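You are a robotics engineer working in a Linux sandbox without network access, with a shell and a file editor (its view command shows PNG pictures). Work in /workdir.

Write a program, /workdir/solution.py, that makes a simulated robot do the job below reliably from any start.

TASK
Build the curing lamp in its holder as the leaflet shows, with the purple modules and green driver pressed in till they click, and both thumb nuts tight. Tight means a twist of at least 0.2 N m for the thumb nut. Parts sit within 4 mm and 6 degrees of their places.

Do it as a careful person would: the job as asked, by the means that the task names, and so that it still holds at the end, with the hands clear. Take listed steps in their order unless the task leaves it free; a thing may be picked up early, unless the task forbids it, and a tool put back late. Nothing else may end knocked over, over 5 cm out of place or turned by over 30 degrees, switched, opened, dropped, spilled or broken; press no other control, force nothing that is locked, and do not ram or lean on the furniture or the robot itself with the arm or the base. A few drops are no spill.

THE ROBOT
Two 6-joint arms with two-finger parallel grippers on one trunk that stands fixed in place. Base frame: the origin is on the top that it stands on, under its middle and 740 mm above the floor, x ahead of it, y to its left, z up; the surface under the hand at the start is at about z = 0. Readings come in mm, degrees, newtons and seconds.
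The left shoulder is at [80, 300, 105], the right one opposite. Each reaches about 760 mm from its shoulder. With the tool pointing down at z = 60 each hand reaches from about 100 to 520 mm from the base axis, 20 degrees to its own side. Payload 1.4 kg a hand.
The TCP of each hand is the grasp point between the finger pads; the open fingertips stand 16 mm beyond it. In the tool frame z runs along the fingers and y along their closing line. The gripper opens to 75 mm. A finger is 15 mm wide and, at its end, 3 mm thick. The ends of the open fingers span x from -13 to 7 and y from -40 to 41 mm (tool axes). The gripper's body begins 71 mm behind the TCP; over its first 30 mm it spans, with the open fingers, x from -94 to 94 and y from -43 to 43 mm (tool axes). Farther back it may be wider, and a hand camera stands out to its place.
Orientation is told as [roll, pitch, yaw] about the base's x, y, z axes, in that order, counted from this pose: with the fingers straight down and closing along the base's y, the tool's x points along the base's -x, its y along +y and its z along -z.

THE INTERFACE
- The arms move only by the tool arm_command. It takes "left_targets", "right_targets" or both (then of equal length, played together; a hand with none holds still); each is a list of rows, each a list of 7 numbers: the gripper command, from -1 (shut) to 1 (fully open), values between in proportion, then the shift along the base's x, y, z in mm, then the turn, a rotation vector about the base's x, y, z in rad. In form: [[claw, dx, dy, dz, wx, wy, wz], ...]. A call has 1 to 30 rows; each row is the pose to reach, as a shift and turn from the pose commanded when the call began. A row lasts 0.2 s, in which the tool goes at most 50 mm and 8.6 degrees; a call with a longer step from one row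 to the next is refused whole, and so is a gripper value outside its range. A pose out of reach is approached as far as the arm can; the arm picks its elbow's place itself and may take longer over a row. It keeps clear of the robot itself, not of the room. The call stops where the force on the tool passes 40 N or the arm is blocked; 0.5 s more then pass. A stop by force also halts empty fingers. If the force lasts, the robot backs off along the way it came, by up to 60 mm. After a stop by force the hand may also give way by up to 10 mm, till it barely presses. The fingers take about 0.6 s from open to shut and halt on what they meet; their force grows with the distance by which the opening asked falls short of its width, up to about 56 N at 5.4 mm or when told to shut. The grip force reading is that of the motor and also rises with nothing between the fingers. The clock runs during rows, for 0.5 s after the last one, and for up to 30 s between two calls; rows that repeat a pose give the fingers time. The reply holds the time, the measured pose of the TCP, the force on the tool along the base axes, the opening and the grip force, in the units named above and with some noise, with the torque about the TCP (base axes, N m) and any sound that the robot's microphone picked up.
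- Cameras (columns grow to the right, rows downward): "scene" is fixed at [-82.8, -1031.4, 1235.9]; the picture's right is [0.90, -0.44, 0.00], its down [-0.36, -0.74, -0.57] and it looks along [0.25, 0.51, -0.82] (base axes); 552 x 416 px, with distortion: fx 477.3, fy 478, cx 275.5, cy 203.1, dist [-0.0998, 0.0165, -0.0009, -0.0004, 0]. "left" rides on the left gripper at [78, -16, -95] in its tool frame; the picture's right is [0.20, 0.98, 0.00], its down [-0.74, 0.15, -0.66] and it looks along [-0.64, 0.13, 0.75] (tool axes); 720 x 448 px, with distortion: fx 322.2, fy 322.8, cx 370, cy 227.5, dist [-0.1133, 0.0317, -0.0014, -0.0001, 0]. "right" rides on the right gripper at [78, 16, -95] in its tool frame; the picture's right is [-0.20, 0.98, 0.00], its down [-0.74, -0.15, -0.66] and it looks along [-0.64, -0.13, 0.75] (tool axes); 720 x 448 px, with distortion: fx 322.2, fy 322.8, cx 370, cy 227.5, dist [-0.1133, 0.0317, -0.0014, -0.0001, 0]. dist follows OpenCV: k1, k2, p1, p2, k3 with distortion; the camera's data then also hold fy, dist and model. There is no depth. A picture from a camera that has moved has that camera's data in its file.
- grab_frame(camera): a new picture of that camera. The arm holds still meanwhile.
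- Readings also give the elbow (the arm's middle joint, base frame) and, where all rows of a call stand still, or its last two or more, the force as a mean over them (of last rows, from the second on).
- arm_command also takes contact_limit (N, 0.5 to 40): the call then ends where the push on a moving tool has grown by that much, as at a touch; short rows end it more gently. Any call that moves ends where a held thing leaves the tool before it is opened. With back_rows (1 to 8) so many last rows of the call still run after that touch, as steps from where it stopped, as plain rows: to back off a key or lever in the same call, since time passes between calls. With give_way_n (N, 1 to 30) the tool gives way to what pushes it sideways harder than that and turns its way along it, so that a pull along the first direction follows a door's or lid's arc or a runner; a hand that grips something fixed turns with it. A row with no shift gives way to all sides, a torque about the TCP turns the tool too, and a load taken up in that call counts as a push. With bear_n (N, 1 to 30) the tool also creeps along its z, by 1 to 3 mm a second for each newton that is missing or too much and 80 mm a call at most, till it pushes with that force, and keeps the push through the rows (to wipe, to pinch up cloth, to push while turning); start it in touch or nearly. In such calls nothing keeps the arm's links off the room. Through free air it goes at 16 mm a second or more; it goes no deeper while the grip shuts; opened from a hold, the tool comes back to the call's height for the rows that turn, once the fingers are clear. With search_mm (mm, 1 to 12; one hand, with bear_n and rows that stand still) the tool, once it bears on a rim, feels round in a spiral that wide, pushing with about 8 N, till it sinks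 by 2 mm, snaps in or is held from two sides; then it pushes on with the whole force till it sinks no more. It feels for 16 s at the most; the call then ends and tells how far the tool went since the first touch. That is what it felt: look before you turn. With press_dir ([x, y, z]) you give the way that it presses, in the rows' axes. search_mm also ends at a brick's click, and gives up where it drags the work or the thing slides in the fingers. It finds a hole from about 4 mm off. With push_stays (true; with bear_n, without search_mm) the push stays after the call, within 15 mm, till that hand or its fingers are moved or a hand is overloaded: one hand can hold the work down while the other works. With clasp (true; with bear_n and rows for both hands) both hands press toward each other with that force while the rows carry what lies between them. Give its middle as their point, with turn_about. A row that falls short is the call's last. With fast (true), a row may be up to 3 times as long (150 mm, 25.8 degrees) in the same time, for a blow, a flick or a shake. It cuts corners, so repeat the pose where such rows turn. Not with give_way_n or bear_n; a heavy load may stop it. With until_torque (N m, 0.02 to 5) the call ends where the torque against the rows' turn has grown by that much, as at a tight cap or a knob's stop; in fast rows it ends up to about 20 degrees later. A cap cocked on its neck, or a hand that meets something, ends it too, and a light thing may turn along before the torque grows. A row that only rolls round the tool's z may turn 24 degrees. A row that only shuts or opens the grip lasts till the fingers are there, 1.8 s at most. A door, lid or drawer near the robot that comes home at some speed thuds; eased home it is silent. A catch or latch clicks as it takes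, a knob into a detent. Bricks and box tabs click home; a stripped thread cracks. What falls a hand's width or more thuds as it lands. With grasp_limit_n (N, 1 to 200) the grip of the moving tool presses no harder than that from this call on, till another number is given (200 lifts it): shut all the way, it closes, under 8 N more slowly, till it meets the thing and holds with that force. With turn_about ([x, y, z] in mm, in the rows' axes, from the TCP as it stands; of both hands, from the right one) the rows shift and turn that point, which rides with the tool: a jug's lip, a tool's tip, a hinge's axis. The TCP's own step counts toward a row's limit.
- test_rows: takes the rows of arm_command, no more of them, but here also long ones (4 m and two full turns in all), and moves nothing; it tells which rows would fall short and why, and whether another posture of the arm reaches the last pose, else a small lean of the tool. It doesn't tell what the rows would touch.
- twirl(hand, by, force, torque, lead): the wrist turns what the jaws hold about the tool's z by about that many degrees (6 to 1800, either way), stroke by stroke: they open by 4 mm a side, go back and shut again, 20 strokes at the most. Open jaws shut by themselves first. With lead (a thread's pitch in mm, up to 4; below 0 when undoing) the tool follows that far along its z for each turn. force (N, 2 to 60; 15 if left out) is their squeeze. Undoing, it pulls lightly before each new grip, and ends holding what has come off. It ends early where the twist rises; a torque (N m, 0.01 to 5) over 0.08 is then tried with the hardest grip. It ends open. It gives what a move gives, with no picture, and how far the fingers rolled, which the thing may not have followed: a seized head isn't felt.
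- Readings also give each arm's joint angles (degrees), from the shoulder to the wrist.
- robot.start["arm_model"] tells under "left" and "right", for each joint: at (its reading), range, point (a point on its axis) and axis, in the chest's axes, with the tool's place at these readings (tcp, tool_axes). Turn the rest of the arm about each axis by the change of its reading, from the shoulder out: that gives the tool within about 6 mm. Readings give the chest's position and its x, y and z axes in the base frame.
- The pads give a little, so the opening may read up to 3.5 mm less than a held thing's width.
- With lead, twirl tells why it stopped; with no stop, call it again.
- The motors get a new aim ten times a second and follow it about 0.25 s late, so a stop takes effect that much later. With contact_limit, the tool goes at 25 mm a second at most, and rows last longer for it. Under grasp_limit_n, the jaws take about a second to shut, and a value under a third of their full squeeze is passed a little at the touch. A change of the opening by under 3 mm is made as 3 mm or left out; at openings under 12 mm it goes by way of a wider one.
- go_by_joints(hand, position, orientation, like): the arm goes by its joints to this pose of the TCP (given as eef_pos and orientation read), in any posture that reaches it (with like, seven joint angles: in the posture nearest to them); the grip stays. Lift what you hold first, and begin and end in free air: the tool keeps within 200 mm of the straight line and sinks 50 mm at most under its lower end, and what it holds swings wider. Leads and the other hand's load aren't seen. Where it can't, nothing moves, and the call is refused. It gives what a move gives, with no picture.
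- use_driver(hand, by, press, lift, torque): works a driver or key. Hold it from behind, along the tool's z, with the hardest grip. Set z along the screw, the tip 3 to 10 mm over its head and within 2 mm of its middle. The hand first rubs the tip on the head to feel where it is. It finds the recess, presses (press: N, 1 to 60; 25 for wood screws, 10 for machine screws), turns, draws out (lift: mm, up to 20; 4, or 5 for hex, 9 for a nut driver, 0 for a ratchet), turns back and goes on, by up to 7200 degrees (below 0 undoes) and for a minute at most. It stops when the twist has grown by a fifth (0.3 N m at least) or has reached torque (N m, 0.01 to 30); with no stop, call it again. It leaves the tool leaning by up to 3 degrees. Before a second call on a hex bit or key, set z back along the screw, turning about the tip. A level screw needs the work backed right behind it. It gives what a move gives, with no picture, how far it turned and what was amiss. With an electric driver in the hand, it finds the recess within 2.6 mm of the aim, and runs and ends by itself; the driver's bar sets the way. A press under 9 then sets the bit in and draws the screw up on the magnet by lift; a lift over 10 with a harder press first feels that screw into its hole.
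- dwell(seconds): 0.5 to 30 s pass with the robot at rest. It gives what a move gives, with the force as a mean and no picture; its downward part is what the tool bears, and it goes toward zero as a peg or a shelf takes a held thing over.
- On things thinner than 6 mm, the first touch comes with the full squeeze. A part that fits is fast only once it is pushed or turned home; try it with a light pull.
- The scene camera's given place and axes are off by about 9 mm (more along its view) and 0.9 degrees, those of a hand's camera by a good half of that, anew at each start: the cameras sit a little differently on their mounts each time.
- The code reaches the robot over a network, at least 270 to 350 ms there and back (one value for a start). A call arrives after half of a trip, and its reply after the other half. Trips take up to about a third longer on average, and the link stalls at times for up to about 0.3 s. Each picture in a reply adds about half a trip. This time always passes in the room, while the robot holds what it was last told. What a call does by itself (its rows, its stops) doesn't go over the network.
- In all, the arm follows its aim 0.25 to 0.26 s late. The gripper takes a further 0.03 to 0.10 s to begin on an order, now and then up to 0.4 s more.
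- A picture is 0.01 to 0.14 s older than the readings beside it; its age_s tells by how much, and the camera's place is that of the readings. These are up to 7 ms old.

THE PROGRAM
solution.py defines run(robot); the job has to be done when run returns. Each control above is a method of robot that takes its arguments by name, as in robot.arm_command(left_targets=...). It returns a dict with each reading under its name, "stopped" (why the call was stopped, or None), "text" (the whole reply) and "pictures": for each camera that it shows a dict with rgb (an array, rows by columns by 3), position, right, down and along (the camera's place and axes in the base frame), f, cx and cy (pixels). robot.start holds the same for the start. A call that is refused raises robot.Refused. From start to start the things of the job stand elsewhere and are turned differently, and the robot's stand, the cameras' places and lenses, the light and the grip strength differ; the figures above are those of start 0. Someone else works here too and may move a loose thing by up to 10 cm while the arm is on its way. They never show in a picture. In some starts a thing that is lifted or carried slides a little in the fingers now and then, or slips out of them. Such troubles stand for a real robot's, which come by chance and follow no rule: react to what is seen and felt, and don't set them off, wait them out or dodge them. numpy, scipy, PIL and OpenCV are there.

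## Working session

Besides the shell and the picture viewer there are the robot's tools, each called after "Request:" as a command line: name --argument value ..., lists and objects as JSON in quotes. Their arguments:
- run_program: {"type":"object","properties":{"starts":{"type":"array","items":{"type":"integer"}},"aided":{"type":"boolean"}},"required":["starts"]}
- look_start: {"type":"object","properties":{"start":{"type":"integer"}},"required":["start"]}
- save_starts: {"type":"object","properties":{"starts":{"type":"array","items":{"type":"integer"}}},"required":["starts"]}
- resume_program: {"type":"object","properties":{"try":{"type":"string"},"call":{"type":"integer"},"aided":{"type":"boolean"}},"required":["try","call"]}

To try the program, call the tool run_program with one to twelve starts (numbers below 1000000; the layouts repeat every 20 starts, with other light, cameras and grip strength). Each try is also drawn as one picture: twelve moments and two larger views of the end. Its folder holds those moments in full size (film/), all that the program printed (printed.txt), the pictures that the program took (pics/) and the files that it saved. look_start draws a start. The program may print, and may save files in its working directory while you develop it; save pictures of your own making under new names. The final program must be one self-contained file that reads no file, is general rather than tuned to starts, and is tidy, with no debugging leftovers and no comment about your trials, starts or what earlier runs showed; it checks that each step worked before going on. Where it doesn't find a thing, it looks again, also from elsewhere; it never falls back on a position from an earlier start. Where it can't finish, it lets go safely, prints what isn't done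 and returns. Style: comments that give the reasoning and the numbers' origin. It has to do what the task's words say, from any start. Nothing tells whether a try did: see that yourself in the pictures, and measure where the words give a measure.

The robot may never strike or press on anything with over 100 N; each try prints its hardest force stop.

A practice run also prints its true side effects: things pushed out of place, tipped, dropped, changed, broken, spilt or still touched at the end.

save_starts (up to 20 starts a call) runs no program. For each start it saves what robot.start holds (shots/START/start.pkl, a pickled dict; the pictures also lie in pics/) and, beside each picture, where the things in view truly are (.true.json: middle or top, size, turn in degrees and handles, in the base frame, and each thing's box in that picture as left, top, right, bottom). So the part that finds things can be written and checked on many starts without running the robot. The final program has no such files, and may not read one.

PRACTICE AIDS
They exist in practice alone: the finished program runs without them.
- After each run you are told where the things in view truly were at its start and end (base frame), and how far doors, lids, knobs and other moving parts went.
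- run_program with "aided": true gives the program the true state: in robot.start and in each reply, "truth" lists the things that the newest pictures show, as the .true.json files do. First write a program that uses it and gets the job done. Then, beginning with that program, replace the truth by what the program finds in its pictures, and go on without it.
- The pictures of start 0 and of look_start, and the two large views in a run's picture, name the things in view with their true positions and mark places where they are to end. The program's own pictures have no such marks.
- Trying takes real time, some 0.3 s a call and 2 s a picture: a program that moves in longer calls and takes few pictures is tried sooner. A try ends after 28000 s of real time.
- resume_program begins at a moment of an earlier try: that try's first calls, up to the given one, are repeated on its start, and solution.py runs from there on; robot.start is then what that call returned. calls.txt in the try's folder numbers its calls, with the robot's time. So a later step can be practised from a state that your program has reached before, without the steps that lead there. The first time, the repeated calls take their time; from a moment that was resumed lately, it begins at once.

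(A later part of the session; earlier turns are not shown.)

```bash
cd /workdir && cat src/c_parts.py src/d_picture.py
```

```text
# ---------------------------------------------------------------------------
# The lamp, its parts and the hand. Sizes are measured from the hand cameras'
# pictures. A part's origin is the middle of its foot, with y along its length.
# ---------------------------------------------------------------------------

DECK = 45.7                     # top of the finned base above the table
TRAY_FLOOR = 4.0
MIDDLE = 25.0                   # middle socket, from the middle of the base
SOCKETS = (MIDDLE - 40, MIDDLE, MIDDLE + 40)
STUDS = (MIDDLE - 78, MIDDLE + 78)
STUD_TOP = 113.0
DRIVER_SOCKET = -100.0


def at(x, y, z):
    return np.array([x, y, z], float)


def lamp_shape():
    shape = Shape(3, one_colour=False)
    shape.box((-27.3, -124, 5), (27.3, 124, DECK - 0.1))
    shape.box((-44.5, -159.5, 0.3), (44.5, 159.5, 5))
    for y in SOCKETS:
        middle = at(0, y, DECK)
        for radius, hollow in ((7.83, False), (4.76, True)):
            shape.circle(middle + 0.2 * Z, radius, GOLD, hollow=hollow, mark=True)
        for radius, hollow in ((15.96, False), (12.75, True)):
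            shape.circle(middle, radius, DARK, -Z, hollow)
            shape.circle(middle + 3.5 * Z, radius, DARK, Z, hollow)
    middle = at(0, DRIVER_SOCKET, DECK)
    for half, hollow in (((25.67, 16.5), False), ((22.85, 14.03), True)):
        shape.rectangle(middle, np.array(half), DARK, -Z, hollow)
        shape.rectangle(middle + 4.6 * Z, np.array(half), DARK, Z, hollow)
    for x in (-10.5, 10.5):
        shape.rectangle(middle + at(x, 0, 0.2), np.array([2.42, 6.9]), GOLD, mark=True)
    for y in STUDS:
        shape.roller((0, y, DECK), (0, y, STUD_TOP), 2.95, ANY, ends=False)
    shape.spacing = 6
    shape.rectangle(5.4 * Z, np.array([45.0, 159.85]), ON_BLUE)
    shape.rectangle(0 * Z, np.array([45.0, 159.85]), ON_BLUE, -Z)
    return shape


def module_shape():
    shape = Shape(2)
    shape.roller(0.8 * Z, 13.1 * Z, 11.81, PURPLE)  # the outline lies on the chamfers
    shape.circle(13.9 * Z, 8.53, BRIGHT, mark=True)
    return shape


def reflector_shape():
    shape = Shape(2)
    shape.roller(0 * Z, 27.8 * Z, 16.5, ANY, ends=False)
    shape.circle(-0.4 * Z, 16.5, ANY, -Z)
    for radius in (16.5, 14.9):
        shape.circle(27.85 * Z, radius, ANY, mark=True)
    return shape


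def nut_shape():
    shape = Shape(2)
    shape.roller(0 * Z, 6.2 * Z, 7.0)
    shape.roller(6.2 * Z, 15.45 * Z, 13.0, GOLD)
    shape.circle(15.5 * Z, 3.4, DARK, mark=True)
    return shape


def driver_shape():
    shape = Shape(2.5)
    shape.box((-21.6, -12.6, 0.7), (21.6, 12.6, 35.65), GREEN)  # the outline lies on the rounded edges
    for slot in range(-3, 4):
        shape.rectangle(at(5 * slot, 0, 36.2), np.array([1.0, 9.0]), DARK, mark=True)
    return shape


def housing_shape():
    shape = Shape(3)
    for side in (-1, 1):
        shape.box((-24.95, side * 68.2, 0), (24.95, side * 91.9, 56), DARK)
        shape.box((-24.95, side * 61.15, 0), (24.95, side * 68.2, 37.25), DARK)
        shape.box((side * 20, -61.15, 0), (side * 24.95, 61.15, 35.3), DARK)
        for cheek in (-1, 1):
            shape.box((cheek * 10.8, side * 61.15, 37.25), (cheek * 24.95, side * 68.2, 56), DARK)
        shape.circle(at(0, side * 78, 56), 3.96, DARK, mark=True)
    return shape


def hood_shape():
    shape = Shape(3)
    for side in (-1, 1):
        shape.box((-24.9, side * 58, 19.45), (24.9, side * 91.9, 23.85), ORANGE)
        shape.box((side * 12, -58, 19.45), (side * 24.9, 58, 23.85), ORANGE)
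        shape.box((side * 20.8, -59.2, 0), (side * 25, 59.2, 19.45), ORANGE)
        shape.circle(at(0, side * 78, 23.85), 3.86, DARK, mark=True)
    return shape


def lens_shape():
    shape = Shape(3)
    shape.roller((0, -66.7, 10), (0, 66.7, 10), 9.86, PALE)
    return shape


def finger_shape(opening):
    """Both fingers in the tool's frame: wedges whose side toward the camera is upright."""
    shape = Shape(1.5)
    # Cross sections: z, the two ends in x, and the two faces in y beyond half the opening.
    sections = ((15.95, (6.2, -5.7), (-0.1, 2.8)), (-10.7, (6.2, -29.1), (0.7, 7.55)),
                (-48.0, (6.2, -62.3), (3.25, 23.1)))
    for side in (-1, 1):
        corners = [[(x, side * (opening / 2 + y), z) for x in xs for y in ys] for z, xs, ys in sections]
        shape.fill(corners[0] + corners[1], DARK)
        shape.fill(corners[1] + corners[2], DARK)
    x, _, z = shape.samples[:, 0].T
    shape.samples = shape.samples[(z > -47) & (x > -42) & (np.abs(z + 10.7) > 0.01)]  # the rest is hidden
    return shape


@lru_cache(maxsize=None)
def hand_shape(opening):
    """The fingers with their slides, the gripper's body and the wrist."""
    shape = finger_shape(opening)
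    for side in (-1, 1):
        shape.box((-72, side * opening / 2, -47), (8, side * (opening / 2 + 27), -62))
    shape.box((-94, -66, -60), (10, 66, -110))
    shape.box((-94, -50, -110), (10, 50, -270))
    return shape


def camera_shape():
    shape = Shape()
    shape.fill([(x, y, z) for x, z in ((10, -110), (62, -105), (95, -79), (110, -98), (77, -135), (10, -150))
                for y in (-42, 42)])
    return shape


# ---------------------------------------------------------------------------
# Pictures, and fitting a shape to one
# ---------------------------------------------------------------------------

GAMMA = 1.0


class Picture:
    """A picture with its lens. Points are given in the camera's own frame."""

    def __init__(self, data):
        self.rgb = data['rgb'].astype(np.float32)
        self.light = 255 * (self.rgb / 255) ** GAMMA
        self.size = np.array(self.rgb.shape[1::-1])
        self.focal = np.array([data['f'], data.get('fy', data['f'])])
        self.centre = np.array([data['cx'], data['cy']])
        self.lens = data.get('dist', np.zeros(5))
        axes = np.array([data['right'], data['down'], data['along']]).T
        self.told = frame(data['position'], Rotation.from_matrix(axes).as_matrix())

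    def bend(self, flat):
        k1, k2, p1, p2, k3 = self.lens
        x, y = flat[..., 0], flat[..., 1]
        r2 = np.minimum(x * x + y * y, 3.0)  # the polynomial only holds inside the picture
        gain = 1 + r2 * (k1 + r2 * (k2 + r2 * k3))
        return np.stack([x * gain + 2 * p1 * x * y + p2 * (r2 + 2 * x * x),
                         y * gain + 2 * p2 * x * y + p1 * (r2 + 2 * y * y)], axis=-1)

    def pixels(self, points):
        flat = np.clip(points[..., :2] / np.maximum(points[..., 2:], 1e-3), -9, 9)
        return self.bend(flat) * self.focal + self.centre

    def rays(self, pixels):
        bent = (np.asarray(pixels, float) - self.centre) / self.focal
        flat = bent.copy()
        for _ in range(10):
            flat += bent - self.bend(flat)
        return np.concatenate([flat, np.ones_like(flat[..., :1])], axis=-1)

    def inside(self, pixels, border=4):
        return np.all((pixels > border) & (pixels < self.size - 1 - border), axis=-1)

    def outline(self, shape, pose, covers):
        """The shape's samples that this picture should show, with pixels and normals.

        covers lists (shape, pose) of what may stand in the way, in the camera's frame too.
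        """
        place, tangent, out, colour = shape.seen_from(inverse(pose)[:3, 3])
        points = apply(pose, place)
        pixels = self.pixels(points)
        keep = self.inside(pixels) & (points[:, 2] > 15)
        for cover, where in covers:
            back = inverse(where)
            keep[keep] = ~cover.blocks(back[:3, 3], apply(back, points[keep]), margin=1.0)
        place, tangent, out, colour, pixels = (a[keep] for a in (place, tangent, out, colour, pixels))
        along = unit(self.pixels(apply(pose, place + 0.1 * tangent)) - pixels)
        normal = along[:, ::-1] * [-1, 1]
        normal *= np.sign(dot(normal, self.pixels(apply(pose, place + 0.1 * out)) - pixels))[:, None]
        return place, pixels, normal, colour

    def find_edges(self, pixels, normal, colour, reach):
        """Offset along each normal of the best step of the right colour, and its height."""
        pitch = 0.5
        offsets = np.arange(-reach - 1.5, reach + 1.6, pitch)
        spots = (pixels[:, None, None] + offsets[:, None, None] * normal[:, None, None]
                 + np.array([-1.5, 0, 1.5])[:, None] * (normal[:, ::-1] * [-1, 1])[:, None, None])
        spots = spots.reshape(len(pixels), -1, 2).astype(np.float32)
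        profile = cv2.remap(self.light, spots[..., 0], spots[..., 1], cv2.INTER_CUBIC,
                            borderMode=cv2.BORDER_REPLICATE).reshape(len(pixels), -1, 3, 3).mean(axis=2)
        rise = profile[:, 4:] - profile[:, :-4]
        offsets = offsets[2:-2]
        rise = np.where(colour.any(axis=1)[:, None], dot(rise, colour[:, None]), np.sqrt((rise ** 2).mean(axis=2)))
        peak = (rise[:, 1:-1] >= rise[:, :-2]) & (rise[:, 1:-1] > rise[:, 2:]) & (rise[:, 1:-1] > 0)
        # The root keeps a strong edge far off from outbidding a fair one close by.
        merit = peak * np.sqrt(np.abs(rise[:, 1:-1])) * np.exp(-0.5 * (offsets[1:-1] / reach) ** 2)
        row, best = np.arange(len(pixels)), merit.argmax(axis=1) + 1
        before, height, after = rise[row, best - 1], rise[row, best], rise[row, best + 1]
        fine = np.clip(0.5 * (before - after) / (before - 2 * height + after - 1e-9), -0.5, 0.5)
        return offsets[best] + pitch * fine, np.where(peak.any(axis=1), height, 0)


class Fit:
    """A shape's pose in a picture's camera frame, from its edges and what was expected.

    spread gives the standard deviations of the expectation (mm and degrees, in
    the shape's axes). The result holds the pose, the information that the
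    edges alone gave (with the step to their own optimum weighted by it), and
    the share of the expected edges that were there.
    """

    MIN_STEP = 4.0  # grey levels; the grain of the cameras stays below this
    NOISE = 1.5     # px a sample; far above its scatter, as neighbours err alike

    def __init__(self, picture, shape, expected, spread, covers=(), reach=6, start=None):
        self.pose = expected if start is None else start
        self.information, self.pull = np.zeros((6, 6)), np.zeros(6)
        self.share, self.count = 0.0, 0
        prior = np.diag(1 / np.asarray(spread, float) ** 2)
        for span in [r for r in (20, 14, 9, 6, 4, 3) if r <= reach] + [2, 2]:
            place, pixels, normal, colour = picture.outline(shape, self.pose, covers)
            if len(place) < 8:
                self.share, self.count = 0.0, 0
                return
            offset, height = picture.find_edges(pixels, normal, colour, span)
            trust = np.clip(height / self.MIN_STEP - 1, 0, 2) / 2
            goal = pixels + offset[:, None] * normal
            slope = np.stack([dot(picture.pixels(apply(self.pose @ nudge(step), place)) - pixels, normal) / 0.01
                              for step in 0.01 * np.eye(6)], axis=1)
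            for scale in (span, span / 2, span / 4, span / 4):
                miss = dot(goal - picture.pixels(apply(self.pose, place)), normal)
                weight = trust / (1 + (miss / scale) ** 2) ** 2 / self.NOISE ** 2
                self.information = slope.T @ (slope * weight[:, None])
                self.pull = slope.T @ (weight * miss)
                step = np.linalg.solve(self.information + prior,
                                       self.pull - prior @ step_of(inverse(expected) @ self.pose))
                self.pose = self.pose @ nudge(step)
                self.pull -= self.information @ step
        self.found = (trust > 0) & (np.abs(miss) < 1.0)
        self.place, self.goal, self.normal, self.miss, self.trust = place, goal, normal, miss, trust
        self.count = int(self.found.sum())
        self.share = self.count / len(place)
```

```bash
cd /workdir && cat src/e_arm.py src/e_arm2.py src/x1.py
```

```text
# ---------------------------------------------------------------------------
# The arms
# ---------------------------------------------------------------------------

DOWN = np.diag([-1.0, 1.0, -1.0])  # tool axes with the fingers straight down


class Linkage:
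    """An arm's kinematics in closed form: a swivel, three parallel joints and two that cross."""

    STRAIGHT = np.array([0, 0, 90, 90, 90, 0.0])  # upper arm upright, forearm level, tool down
    AXES = (Z, Y, Y, Y, -X, -Z)

    def __init__(self, model, chest):
        real = [i for i, axis in enumerate(model['axis']) if np.any(axis)]
        now, self.limits, points, axes = (np.array(model[key], float)[real] for key in ('at', 'range', 'point', 'axis'))
        pose, places = frame(chest), []
        for angle, point, axis in zip(self.STRAIGHT - now, points, axes):
            places.append(apply(pose, point))
            pose = pose @ frame(point, turn(unit(axis) * angle * DEG)) @ frame(-point)
        self.foot = places[0]
        wrist = at(places[5][0], self.foot[1], places[4][2])
        self.links = np.diff([0 * Z] + places[:4] + [wrist, wrist], axis=0)
        self.links[1:, 1] = 0
        self.tool = frame(apply(pose, model['tcp']) - wrist, DOWN)

    def frames(self, joints, base=np.eye(4)):
        """The frames of the six joints and, last, of the tool."""
        chain = [base]
        for link, axis, angle in zip(self.links, self.AXES, joints - self.STRAIGHT):
            chain.append(chain[-1] @ frame(link, turn(axis * angle * DEG)))
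        return chain[1:] + [chain[-1] @ self.tool]

    def pose(self, joints):
        return self.frames(joints)[-1]

    def solve(self, pose):
        """Joint angles for a tool pose; NaN where the arm is too short."""
        wrist = pose @ inverse(self.tool)
        x, y, z = wrist[:3, 3] - self.foot
        swivel = np.arctan2(y, x)
        rest = turn(-swivel * Z) @ wrist[:3, :3]
        pitch = np.arctan2(rest[0, 2], rest[2, 2])
        # In the arm's plane a point is x - iz, so that a joint multiplies by exp(i angle).
        shoulder, upper, fore, last = self.links[1:5, 0] - 1j * self.links[1:5, 2]
        span = np.hypot(x, y) - 1j * z - shoulder - last * np.exp(1j * pitch)
        cosine = (abs(span) ** 2 - abs(upper) ** 2 - abs(fore) ** 2) / (2 * abs(upper * fore))
        if abs(cosine) > 1:
            return np.full(6, np.nan)
        elbow = np.arccos(cosine) - np.angle(fore / upper)
        lift = np.angle(span / (upper + fore * np.exp(1j * elbow)))
        return self.STRAIGHT + np.array([swivel, lift, elbow, pitch - lift - elbow, np.arcsin(np.clip(rest[1, 2], -1, 1)),
                                         -np.arctan2(rest[1, 0], rest[1, 1])]) / DEG

    def room(self, joints):
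        """Degrees to the nearest joint limit."""
        return np.nan_to_num(np.minimum(joints - self.limits[:, 0], self.limits[:, 1] - joints), nan=-99).min()


class Arm:
    """An arm's readings and its moves. Poses are true ones, as far as it is calibrated."""

    # Play between motor and link in degrees, each way. Gravity takes it up in the level joints.
    PLAY = np.array([0.13, 0, 0, 0, 0.07, 0.04])
    # Degrees by which friction makes each joint trail its command.
    LAG = np.array([0.22, 0.44, 0.44, 0.3, 0.32, 0.32])
    ROW_MM, ROW_DEG = 40, 7  # inside the limits of a row, 50 mm and 8.6 degrees

    def __init__(self, link, side):
        self.link, self.side = link, side
        start = link.reply
        self.linkage = Linkage(start['arm_model'][side], np.array(start['chest position']))
        self.joints = self.aim = self.linkage.solve(self.told())
        self.errors = np.zeros(18)  # of the arm's foot (6), the joints (6) and the camera's mount (6)
        self.slack = np.zeros(6)    # joint errors of the moment, from the latest picture
        self.seat = inverse(self.told()) @ Picture(start['pictures'][side]).told
        self.opening = self['grip_width']
        self.load = None

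    def __getitem__(self, reading):
        return self.link.reply[f'{self.side}_{reading}']

    def told(self):
        return frame(self['eef_pos'], Rotation.from_euler('xyz', self['orientation'], degrees=True).as_matrix() @ DOWN)

    def read(self):
        motors = self.linkage.solve(self.told())
        self.joints = np.clip(self.joints, motors - self.PLAY, motors + self.PLAY)

    def base(self):
        return frame(self.linkage.foot) @ nudge(self.errors[:6]) @ frame(-self.linkage.foot)

    def mount(self):
        """The camera in the tool's frame."""
        return self.seat @ nudge(self.errors[12:])

    def frames(self, joints, slack):
        return self.linkage.frames(joints + self.errors[6:12] + slack, self.base())

    def pose(self, joints=None):
        return self.frames(self.joints if joints is None else joints, self.slack)[-1]

    def solve(self, pose):
        return self.linkage.solve(inverse(self.base()) @ pose) - self.errors[6:12] - self.slack

    def reaches(self, pose, room=2.0):
        return self.linkage.room(self.solve(pose)) > room

    def send(self, postures, **options):
        """Plays one row for each posture. Returns whether all of them were played out."""
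        for first in range(0, len(postures), 30):
            begin = self.linkage.pose(self.aim)
            rows = [[self.opening / 37.5 - 1, *(pose[:3, 3] - begin[:3, 3]), *turn_vector(pose[:3, :3] @ begin[:3, :3].T)]
                    for pose in map(self.linkage.pose, postures[first:first + 30])]
            reply = self.link.call('arm_command', **{f'{self.side}_targets': np.round(rows, 5).tolist()}, **options)
            if reply['stopped'] or 'out of reach' in reply['text']:
                self.aim = self.joints
                return False
            self.aim = postures[first:first + 30][-1]
        return True

    def follow(self, path, pace=1.0, rest=1, **options):
        """Goes along closely spaced postures, easing in and out."""
        path = np.vstack([self.aim, path])
        poses = [self.linkage.pose(joints) for joints in path]
        steps = np.array([step_of(inverse(a) @ b) for a, b in zip(poses, poses[1:])])
        rows = np.maximum(np.linalg.norm(steps[:, :3], axis=1) / self.ROW_MM,
                          np.linalg.norm(steps[:, 3:], axis=1) / self.ROW_DEG) / pace
        marks = np.r_[0, np.cumsum(rows + 1e-9)]
        count = int(marks[-1]) + 2
        speed = np.minimum(1, (np.minimum(np.arange(count), np.arange(count)[::-1]) + 1) / 2)
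        spots = np.cumsum(speed) / speed.sum() * marks[-1]
        postures = np.array([np.interp(spots, marks, column) for column in path.T]).T
        return self.send(np.vstack([postures] + [postures[-1]] * rest), **options)


class Link:
    """The robot, with its latest reply."""

    def __init__(self, robot):
        self.robot, self.reply = robot, robot.start
        self.arms = [Arm(self, side) for side in ('right', 'left')]

    def call(self, control, **arguments):
        self.reply = getattr(self.robot, control)(**arguments)
        for arm in self.arms:
            arm.read()
        return self.reply


def hand_at(place, yaw=0.0, lean=0.0):
    """Tool pose: the camera's side faces away from the yaw, and the fingertips lean toward it."""
    return frame(place, turn(Z * yaw * DEG) @ turn(-Y * lean * DEG) @ DOWN)


import pickle
np.set_printoptions(precision=2,suppress=True,linewidth=200)
def run(robot):
    link=Link(robot);log=[('start',dict(robot.start))]
    def jgo(a,q):
        a.follow(np.linspace(a.aim,q,30)[1:],rest=2)
    def look(a,tag):
        r=robot.grab_frame(camera=a.side);log.append(('pic',a.side,tag,dict(link.reply),r['pictures'][a.side],r.get('truth'),a.joints.copy()))
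    for a in link.arms:
        sg=1 if a.side=='left' else -1
        for az in (0,50,-45,0):
            u=np.array([np.cos(az*sg*DEG),np.sin(az*sg*DEG),0])
            jgo(a,a.solve(hand_at(a.linkage.foot*[1,1,0]+230*u+200*Z,az*sg,10)))
            if az or not len([l for l in log[1:] if l[1]==a.side]): look(a,'survey')
    pickle.dump(log,open('log.pkl','wb'))
    if robot.start['right_eef_pos'][2]>124:
        a=link.arms[0];rng=np.random.default_rng(0);a.PLAY=np.zeros(6)
        home=hand_at((310,-275,140),20,0);jgo(a,a.solve(home))
        for strat in 'ABCD':
            res=[]
            for trial in range(8):
                T=shifted(home,rng.uniform(-3,3,3))@nudge(np.r_[0,0,0,rng.uniform(-.5,.5,3)]);want=a.solve(T);errs=[]
                bias=np.zeros(6)
                for it in range(5):
                    miss=want-a.joints
                    if strat=='A':
                        aim=np.where(np.abs(miss)>.08,want+a.LAG*np.sign(miss),a.aim);a.send(np.array([aim]*3))
                    elif strat=='B':
                        lag=a.aim-a.joints
                        aim=np.where(np.abs(miss)>.08,np.where(lag*np.sign(miss)>.5*a.LAG,a.aim+miss,want+.7*a.LAG*np.sign(miss)),a.aim)
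                        a.send(np.array([a.aim+(aim-a.aim)*k for k in(.5,1,1,1)]))
                    else:
                        amp=np.linspace(1,0,11)*(-1)**np.arange(11)*(2.5 if strat=='C' else 1.5)
                        if it: bias+=.5*miss
                        a.send(want+bias+amp[:,None]*a.LAG*[1,1,-1,1,1,1])
                    errs.append(np.r_[a.pose()[:3,3]-T[:3,3],a.joints-want])
                res.append(errs)
            print(strat);print(np.sqrt((np.array(res)**2).mean(0)))
```

```bash
cd /workdir && cat bun.py show.py mont.py crop.py fing2.py; echo ------; cat cal4.py; ls runs/006_start1 runs/006_start1/pics shots/0
```

```text
exec(open('/workdir/src/a_geom.py').read());exec(open('/workdir/src/b_shape.py').read());exec(open('/workdir/src/d_picture.py').read())
import pickle,json,glob,sys
from scipy.spatial import cKDTree
from mont import mont
np.set_printoptions(precision=2,suppress=True,linewidth=200)
V=lambda *a:np.array(a,float)
def logpics(run):
    return [l for l in pickle.load(open(run+'/log.pkl','rb')) if l[0]=='pic']
def toolpose(r,h):
    return frame(r[h+'_eef_pos'],Rotation.from_euler('xyz',r[h+'_orientation'],degrees=True).as_matrix()@np.diag([-1.,1,-1]))
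MOUNT={'right':frame([78,16,-95.5],Rotation.from_euler('xyz',[-41.05,0,101.7],degrees=True).as_matrix()),'left':frame([78,-16,-94.4],Rotation.from_euler('xyz',[-41.05,0,78.3],degrees=True).as_matrix())}
def draw(pic,items,box=None,s=2,gam=.7):
    """items: (shape,pose,covers,fit or None)"""
    if box is None: box=(0,0,720,448)
    x0,y0,x1,y1=box
    im=(255*(np.clip(pic.rgb[y0:y1,x0:x1,::-1],0,255)/255)**gam).astype(np.uint8)
    im=cv2.resize(im,None,fx=s,fy=s,interpolation=cv2.INTER_CUBIC)
    for it in items:
        if isinstance(it,Fit):
            if it.count==0: continue
            px=pic.pixels(apply(it.pose,it.place));ok=it.found
        else:
            px=pic.outline(*it)[1];ok=np.ones(len(px),bool)
        for p,o in zip(px,ok):
            cv2.circle(im,(int(((p[0]-x0+.5)*s-.5)*8),int(((p[1]-y0+.5)*s-.5)*8)),8,(0,255,0) if o else (0,0,255),-1,cv2.LINE_AA,3)
    return im
def around(pic,pose,pts,pad=15,size=None):
    px=pic.pixels(apply(pose,pts));lo=px.min(0)-pad;hi=px.max(0)+pad
    if size is not None:
        c=np.clip((lo+hi)/2,np.array(size)/2,pic.size-np.array(size)/2);lo=c-np.array(size)/2;hi=lo+size
    lo=np.clip(lo,0,pic.size).astype(int);hi=np.clip(hi,0,pic.size).astype(int)
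    return (*lo,*hi)
def jac(pic,fit,shape,pert,sc=.7):
    """derivatives of the pixel position along the normal: pose (6) and geometry"""
    u=fit.found|(np.abs(fit.miss)<2.5)&(fit.trust>0)
    pl,n=fit.place[u],fit.normal[u];px=pic.pixels(apply(fit.pose,pl))
    r=dot(fit.goal[u]-px,n);w=np.sqrt(fit.trust[u])/(1+(r/sc)**2)
    Jp=np.stack([dot(pic.pixels(apply(fit.pose@nudge(s),pl))-px,n)/.01 for s in .01*np.eye(6)],1)
    eye=inverse(fit.pose)[:3,3];Jg=[]
    for sh in pert:
        p2,t2=sh.seen_from(eye)[:2]
        d,i=cKDTree(p2).query(pl);dv=p2[i]-pl;dv-=t2[i]*dot(dv,t2[i])[:,None]
        dv[np.linalg.norm(dv,axis=1)>.1]=0
        Jg.append(dot(pic.pixels(apply(fit.pose,pl+dv))-px,n)/.01)
    return r*w,Jp*w[:,None],np.array(Jg).T.reshape(len(r),-1)*w[:,None]
def fmt(g): return 'dict('+','.join(f'{k}={v:.2f}' for k,v in g.items())+')'
import sys
from vis0 import *
from mont import mont
run,tag,out=sys.argv[1:4]
cols=int(sys.argv[4]) if len(sys.argv)>4 else 2
P=pics(run)
sel=[(i,l) for i,l in enumerate(P) if l[2] in tag.split(',')]
if len(sys.argv)>5: sel=[sel[int(k)] for k in sys.argv[5].split(',')]
gam=float(sys.argv[6]) if len(sys.argv)>6 else 1
mont([(255*(l[4]['rgb'][:,:,::-1]/255.)**gam).astype(np.uint8) for i,l in sel],out,cols,labels=[f'{i} {l[2]}' for i,l in sel])
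import sys,cv2,numpy as np,os
def mont(files,out,cols=2,scale=1.0,labels=None):
    ims=[]
    for i,f in enumerate(files):
        im=cv2.imread(f) if isinstance(f,str) else f.copy()
        if scale!=1: im=cv2.resize(im,None,fx=scale,fy=scale,interpolation=cv2.INTER_CUBIC if scale>1 else cv2.INTER_AREA)
        lab=labels[i] if labels else (os.path.basename(f) if isinstance(f,str) else str(i))
        cv2.putText(im,lab,(5,18),0,0.55,(0,0,255),2)
        ims.append(im)
    h=max(i.shape[0] for i in ims); w=max(i.shape[1] for i in ims)
    ims=[cv2.copyMakeBorder(i,0,h-i.shape[0],0,w-i.shape[1],cv2.BORDER_CONSTANT) for i in ims]
    while len(ims)%cols: ims.append(np.zeros_like(ims[0]))
    cv2.imwrite(out,np.vstack([np.hstack(ims[i:i+cols]) for i in range(0,len(ims),cols)]))
if __name__=='__main__':
    mont(sys.argv[4:],sys.argv[1],int(sys.argv[2]),float(sys.argv[3]))
import sys,cv2,numpy as np
def crop(f,x0,y0,x1,y1,s,gamma=1.0,grid=True):
    im=cv2.imread(f) if isinstance(f,str) else f
    c=im[y0:y1,x0:x1]
    if gamma!=1: c=(255*(c/255.)**gamma).astype(np.uint8)
    c=cv2.resize(c,None,fx=s,fy=s,interpolation=cv2.INTER_CUBIC)
    if grid:
        for x in range((x0//20+1)*20,x1,20):
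            X=int((x-x0+.5)*s); cv2.line(c,(X,0),(X,6),(0,0,255)); cv2.putText(c,str(x),(X-12,18),0,.38,(0,0,255),1)
        for y in range((y0//20+1)*20,y1,20):
            Y=int((y-y0+.5)*s); cv2.line(c,(0,Y),(6,Y),(0,0,255)); cv2.putText(c,str(y),(8,Y+4),0,.38,(0,0,255),1)
    return c
if __name__=='__main__':
    a=sys.argv
    cv2.imwrite(a[1],crop(a[2],*map(int,a[3:7]),float(a[7]),float(a[8]) if len(a)>8 else 1))
from fing import *
import time
D=data()
pic,w=D[('runs/005_start18','left')][0]
M=MOUNT['left']
for uv,y in (((280,210),-36.5),((242,420),-37.5),((447,237),36.5),((432,405),37.5)):
    d=M[:3,:3]@pic.rays(V(*uv));print(M[:3,3]+d*(y-M[1,3])/d[1])
def coarse(pic,shape,pose):
    grey=cv2.GaussianBlur(pic.rgb.max(2),(0,0),1.5)
    grey=np.log(grey+10)
    place,px,n,_=pic.outline(shape,pose,[])
    pts=apply(pose,place)[::2];n=n[::2]
    best=np.zeros(3)
    for span,step,gap in((V(16,16,24),V(1.5,1.5,4),5),(V(2,2,5),V(.5,.5,1),2.5)):
        grid=best+np.stack(np.meshgrid(*[np.arange(-a,a+.01,b) for a,b in zip(span,step)]),-1).reshape(-1,3)
        p=pic.pixels(pts+grid[:,None])
        f=lambda q:cv2.remap(grey,q[...,0].astype(np.float32),q[...,1].astype(np.float32),cv2.INTER_LINEAR,borderMode=cv2.BORDER_REPLICATE)
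        sc=np.minimum(f(p+gap*n)-f(p-gap*n),.5).mean(1)
        best=grid[sc.argmax()]
    return shifted(pose,best)
g=dict(G)
keys=list(g);g0=dict(g)
SP=[6,6,6,.6,.6,.6]
T={k:coarse(v[0][0],fingers(g,v[0][1],k[1]),inverse(MOUNT[k[1]])) for k,v in D.items()}
for it in range(12):
    S={}
    def shp(w,h):
        w=round(w,1)
        if (w,h) not in S: S[w,h]=(fingers(g,w,h),[fingers({**g,k:g[k]+.01},w,h) for k in keys])
        return S[w,h]
    N=len(keys);H=np.zeros((N+6*len(D),)*2);b=np.zeros(len(H));FF={}
    for j,(k,v) in enumerate(D.items()):
        if it<0: sl=slice(N+6*j,N+6*j+6);H[sl,sl]+=np.eye(6);continue
        if it in(1,) and len(v)==1: T[k]=coarse(v[0][0],shp(v[0][1],k[1])[0],inverse(MOUNT[k[1]]))
        idx=np.r_[:N,N+6*j:N+6*j+6]
        for pic,w in v:
            sh,pert=shp(w,k[1])
            f=Fit(pic,sh,inverse(MOUNT[k[1]]),SP,reach=6 if it<3 else 3,start=T[k]) if len(v)==1 else None
            if f is None:
                f=Fit.__new__(Fit);f.pose=T[k];f.place,px,f.normal,c=pic.outline(sh,T[k],[])
                o,hh=pic.find_edges(px,f.normal,c,([6,4]+[3]*20)[it]);f.goal=px+o[:,None]*f.normal;f.trust=np.clip(hh/4-1,0,2)/2;f.miss=o*1;f.found=(f.trust>0)&(np.abs(f.miss)<1);f.count=f.found.sum();f.share=f.found.mean()
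            T[k]=f.pose;FF.setdefault(k,[]).append(f)
            r,Jp,Jg=jac(pic,f,sh,pert,1.5 if it<3 else .7)
            J=np.c_[Jg,Jp]/.7;H[np.ix_(idx,idx)]+=J.T@J;b[idx]+=J.T@r/.7
        sl=slice(N+6*j,N+6*j+6);Pr=np.diag(1/np.array(SP)**2);H[sl,sl]+=Pr;b[sl]-=Pr@step_of(MOUNT[k[1]]@T[k])
    H[:N,:N]+=np.eye(N)*.1
    x=np.linalg.solve(H,b)
    for k,v in zip(keys,x): g[k]+=v
    for j,k in enumerate(D): T[k]=T[k]@nudge(x[N+6*j:N+6*j+6])
    print(fmt(g));print(np.mean([f.share for v in FF.values() for f in v]),np.mean([f.miss[f.found].std() for v in FF.values() for f in v]))
st=np.array([step_of(MOUNT[k[1]]@T[k]) for k in D]);print(st.mean(0),st.std(0))
for k,s in list(zip(D,st))[:12]: print(k,s,np.std(FF[k][0].miss[FF[k][0].found]).round(2))
pickle.dump((g,T),open('fing.pkl','wb'))
ks=[(('runs/005_start18','left'),0),(('runs/005_start18','right'),3),(('runs/005_start18','right'),4),((1,'left'),0),((2,'right'),0),((3,'right'),0)]
mont([draw(D[k][i][0],[FF[k][i]],(130,140,610,400),1.5) for k,i in ks],'v/a.png',2)
------
exec(open('cal3.py').read().split("for h in('left'")[0])
for h in('left','right'):
    k=Kin(L[0][1]['arm_model'][h],V(0,0,105));mt=mount_of(run,h)
    idx=[i for i,c in enumerate(cams) if c[0]==h]
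    Q=np.array([k.ik(toolpose(cams[i][2],h)[:3,3],toolpose(cams[i][2],h)[:3,:3],np.array(cams[i][2][h+'_joint angles'])[k.idx])[0] for i in idx])
    TQ=np.array([torque(k,q) for q in Q]);good=[n for n,i in enumerate(idx) if cams[i][4]>.78]
    dirs=np.sign(np.diff(np.r_[[k.q0],Q],axis=0)*(np.abs(np.diff(np.r_[[k.q0],Q],axis=0))>1))
    Qm=Q.mean(0)
    def err(T,n):
        e=frame([0,0,150]);a=T@e;b=cams[idx[n]][3]@e
        return np.r_[a[:3,3]-b[:3,3],turn_vector(a[:3,:3]@b[:3,:3].T)/DEG]*[1,1,1,3,3,3]
    r=[];J={}
    for n in good:
        T=geom(k,Q[n])[2]@mt;r0=err(T,n);r.append(r0)
        Jq=np.array([(err(geom(k,Q[n]+.01*e)[2]@mt,n)-r0)/.01 for e in np.eye(6)]).T
        Jm=np.array([(err(T@nudge(.01*e),n)-r0)/.01 for e in np.eye(6)]).T
        Bs=frame(k.pt[0]);Jb=np.array([(err(Bs@nudge(.01*e)@inverse(Bs)@T,n)-r0)/.01 for e in np.eye(6)]).T
        P,A,Tt=geom(k,Q[n])
        Jl=np.array([np.r_[v,0,0,0] for v in(unit(P[2]-P[1]),unit(P[3]-P[2]),unit(P[4]-P[3]),A[1])]).T
        Ja=[]
        for j in range(1,6):
            for u in (np.cross(A[j],A[j-1]) if j in(1,4,5) else unit(P[j]-P[j-1]),)+((np.cross(A[j],unit(P[j]-P[j-1])),) if j in(2,3) else ()):
                Bs=frame(P[j]);Ja.append((err(Bs@frame((0,0,0),turn(unit(u)*.01*DEG))@inverse(Bs)@T,n)-r0)/.01)
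        for name,M in dict(off=Jq,mount=Jm,base=Jb,gain=Jq*(Q[n]-Qm)/100,sag=(Jq*(TQ[n]-TQ.mean(0)))[:,1:4],lash=Jq*dirs[n],link=Jl,axes=np.array(Ja).T).items(): J.setdefault(name,[]).append(M)
    r=np.concatenate(r);J={a:np.concatenate(v) for a,v in J.items()}
    print(h)
    for use in(['off'],['off','lash'],['off','lash','base'],['off','lash','gain'],['off','lash','sag'],['off','lash','link'],['off','lash','axes'],['off','lash','mount'],['off','lash','base','sag'],['off','lash','gain','sag'],['off','lash','gain','base'],list(J)):
        A=np.concatenate([J[a] for a in use],1);x=-np.linalg.solve(A.T@A+.03*np.eye(A.shape[1]),A.T@r);e=(r+A@x).reshape(-1,6)/[1,1,1,3,3,3]
        o=0;s=''
        for a in use: s+=f' {a}{x[o:o+J[a].shape[1]]}';o+=J[a].shape[1]
        print(np.sqrt((e**2).mean(0)),s)
runs/006_start1:
calls.txt
film
film.png
log.pkl
pics
printed.txt
solution.py

runs/006_start1/pics:
000_left.json
000_left.png
000_right.json
000_right.png
000_scene.json
000_scene.png
002_right.json
002_right.png
005_right.json
005_right.png
007_right.json
007_right.png
012_left.json
012_left.png
014_left.json
014_left.png
017_left.json
017_left.png

shots/0:
pics
start.pkl
```

View /workdir/start0/pics/000_scene.png

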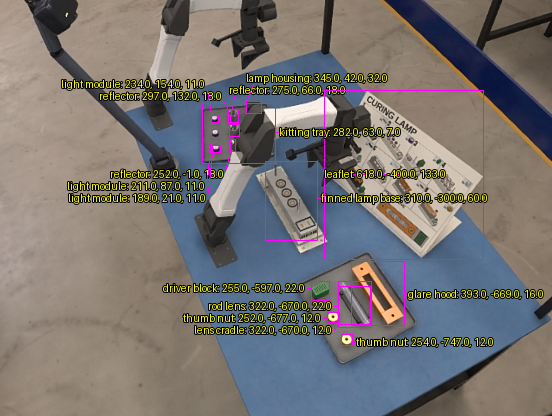

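```bash
cd /workdir && python mont.py v/a.png 3 0.75 runs/006_start1/pics/00{2,5,7}_right.png runs/006_start1/pics/01{2,4,7}_left.png runs/006_start4/pics/*[1-9]_right.png runs/006_start4/pics/01*_left.png; python - <<'E'
import json
d=json.load(open('/workdir/shots/1/pics/000_scene.true.json'))
print(json.dumps(d)[:2500])
E
```

```text
{"time_s": 0.0, "things": [{"name": "reflector", "centre": [244.0, 84.0, 18.0], "size": [33.0, 33.0, 28.0], "yaw": -60.0, "tilt": 0, "foot_top_z": [4.0, 32.0], "box": [148, 337, 170, 362]}, {"name": "reflector", "centre": [279.0, 24.0, 18.0], "size": [33.0, 33.0, 28.0], "yaw": -60.0, "tilt": 0, "foot_top_z": [4.0, 32.0], "box": [156, 307, 175, 330]}, {"name": "reflector", "centre": [314.0, -37.0, 18.0], "size": [33.0, 33.0, 28.0], "yaw": -60.0, "tilt": 0, "foot_top_z": [4.0, 32.0], "box": [161, 280, 180, 302]}, {"name": "lamp housing", "centre": [343.0, 61.0, 32.0], "size": [184.0, 50.0, 56.0], "yaw": -60.0, "tilt": 0, "foot_top_z": [4.0, 61.0], "box": [96, 268, 150, 364]}, {"name": "rod lens", "centre": [279.0, -649.0, 22.0], "size": [20.0, 20.0, 135.0], "yaw": -2.0, "tilt": 90, "foot_top_z": [12.0, 32.0], "box": [319, 134, 335, 152]}, {"name": "glare hood", "centre": [350.0, -652.0, 16.0], "size": [184.0, 50.0, 24.0], "yaw": -93.0, "tilt": 0, "foot_top_z": [4.0, 29.0], "box": [274, 124, 322, 158]}, {"name": "light module", "centre": [186.0, 51.0, 11.0], "size": [24.0, 24.0, 14.0], "yaw": -60.0, "tilt": 0, "foot_top_z": [4.0, 18.0], "box": [189, 344, 203, 360]}, {"name": "light module", "centre": [221.0, -10.0, 11.0], "size": [24.0, 24.0, 14.0], "yaw": -60.0, "tilt": 0, "foot_top_z": [4.0, 18.0], "box": [194, 314, 207, 328]}, {"name": "light module", "centre": [256.0, -71.0, 11.0], "size": [24.0, 24.0, 14.0], "yaw": -60.0, "tilt": 0, "foot_top_z":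 [4.0, 18.0], "box": [198, 287, 211, 300]}, {"name": "thumb nut", "centre": [209.0, -650.0, 12.0], "size": [26.0, 26.0, 16.0], "yaw": -93.0, "tilt": 0, "foot_top_z": [4.0, 20.0], "box": [339, 153, 349, 162]}, {"name": "thumb nut", "centre": [206.0, -720.0, 12.0], "size": [26.0, 26.0, 16.0], "yaw": -93.0, "tilt": 0, "foot_top_z": [4.0, 20.0], "box": [350, 141, 360, 150]}, {"name": "driver block", "centre": [218.0, -571.0, 22.0], "size": [26.0, 44.0, 36.0], "yaw": -93.0, "tilt": 0, "foot_top_z": [4.0, 40.0], "box": [325, 159, 339, 179]}, {"name": "finned lamp base", "centre": [310.0, -300.0, 60.0], "size": [250.0, 56.0, 107.0], "yaw": -90.0, "tilt": 0, "foot_top_z": [6.0, 113.0], "box": [201, 173, 280, 254]}, {"name": "leaflet", "centre": [604.0, -257.0, 133.0], "size": [420.0, 193.0, 265.0], "yaw": -89.0, "tilt": 0, "foot_top_z": [0.0, 265.0], "box": [26, 62, 212, 260]}, {"name": "kitting tray", "centre": [286.0, 28.0, 7.0], "size": [250.0, 240.0, 14.0], "yaw": -60.0, "tilt": 0, "foot_top_z": [0.0, 14.0], "box": [
```

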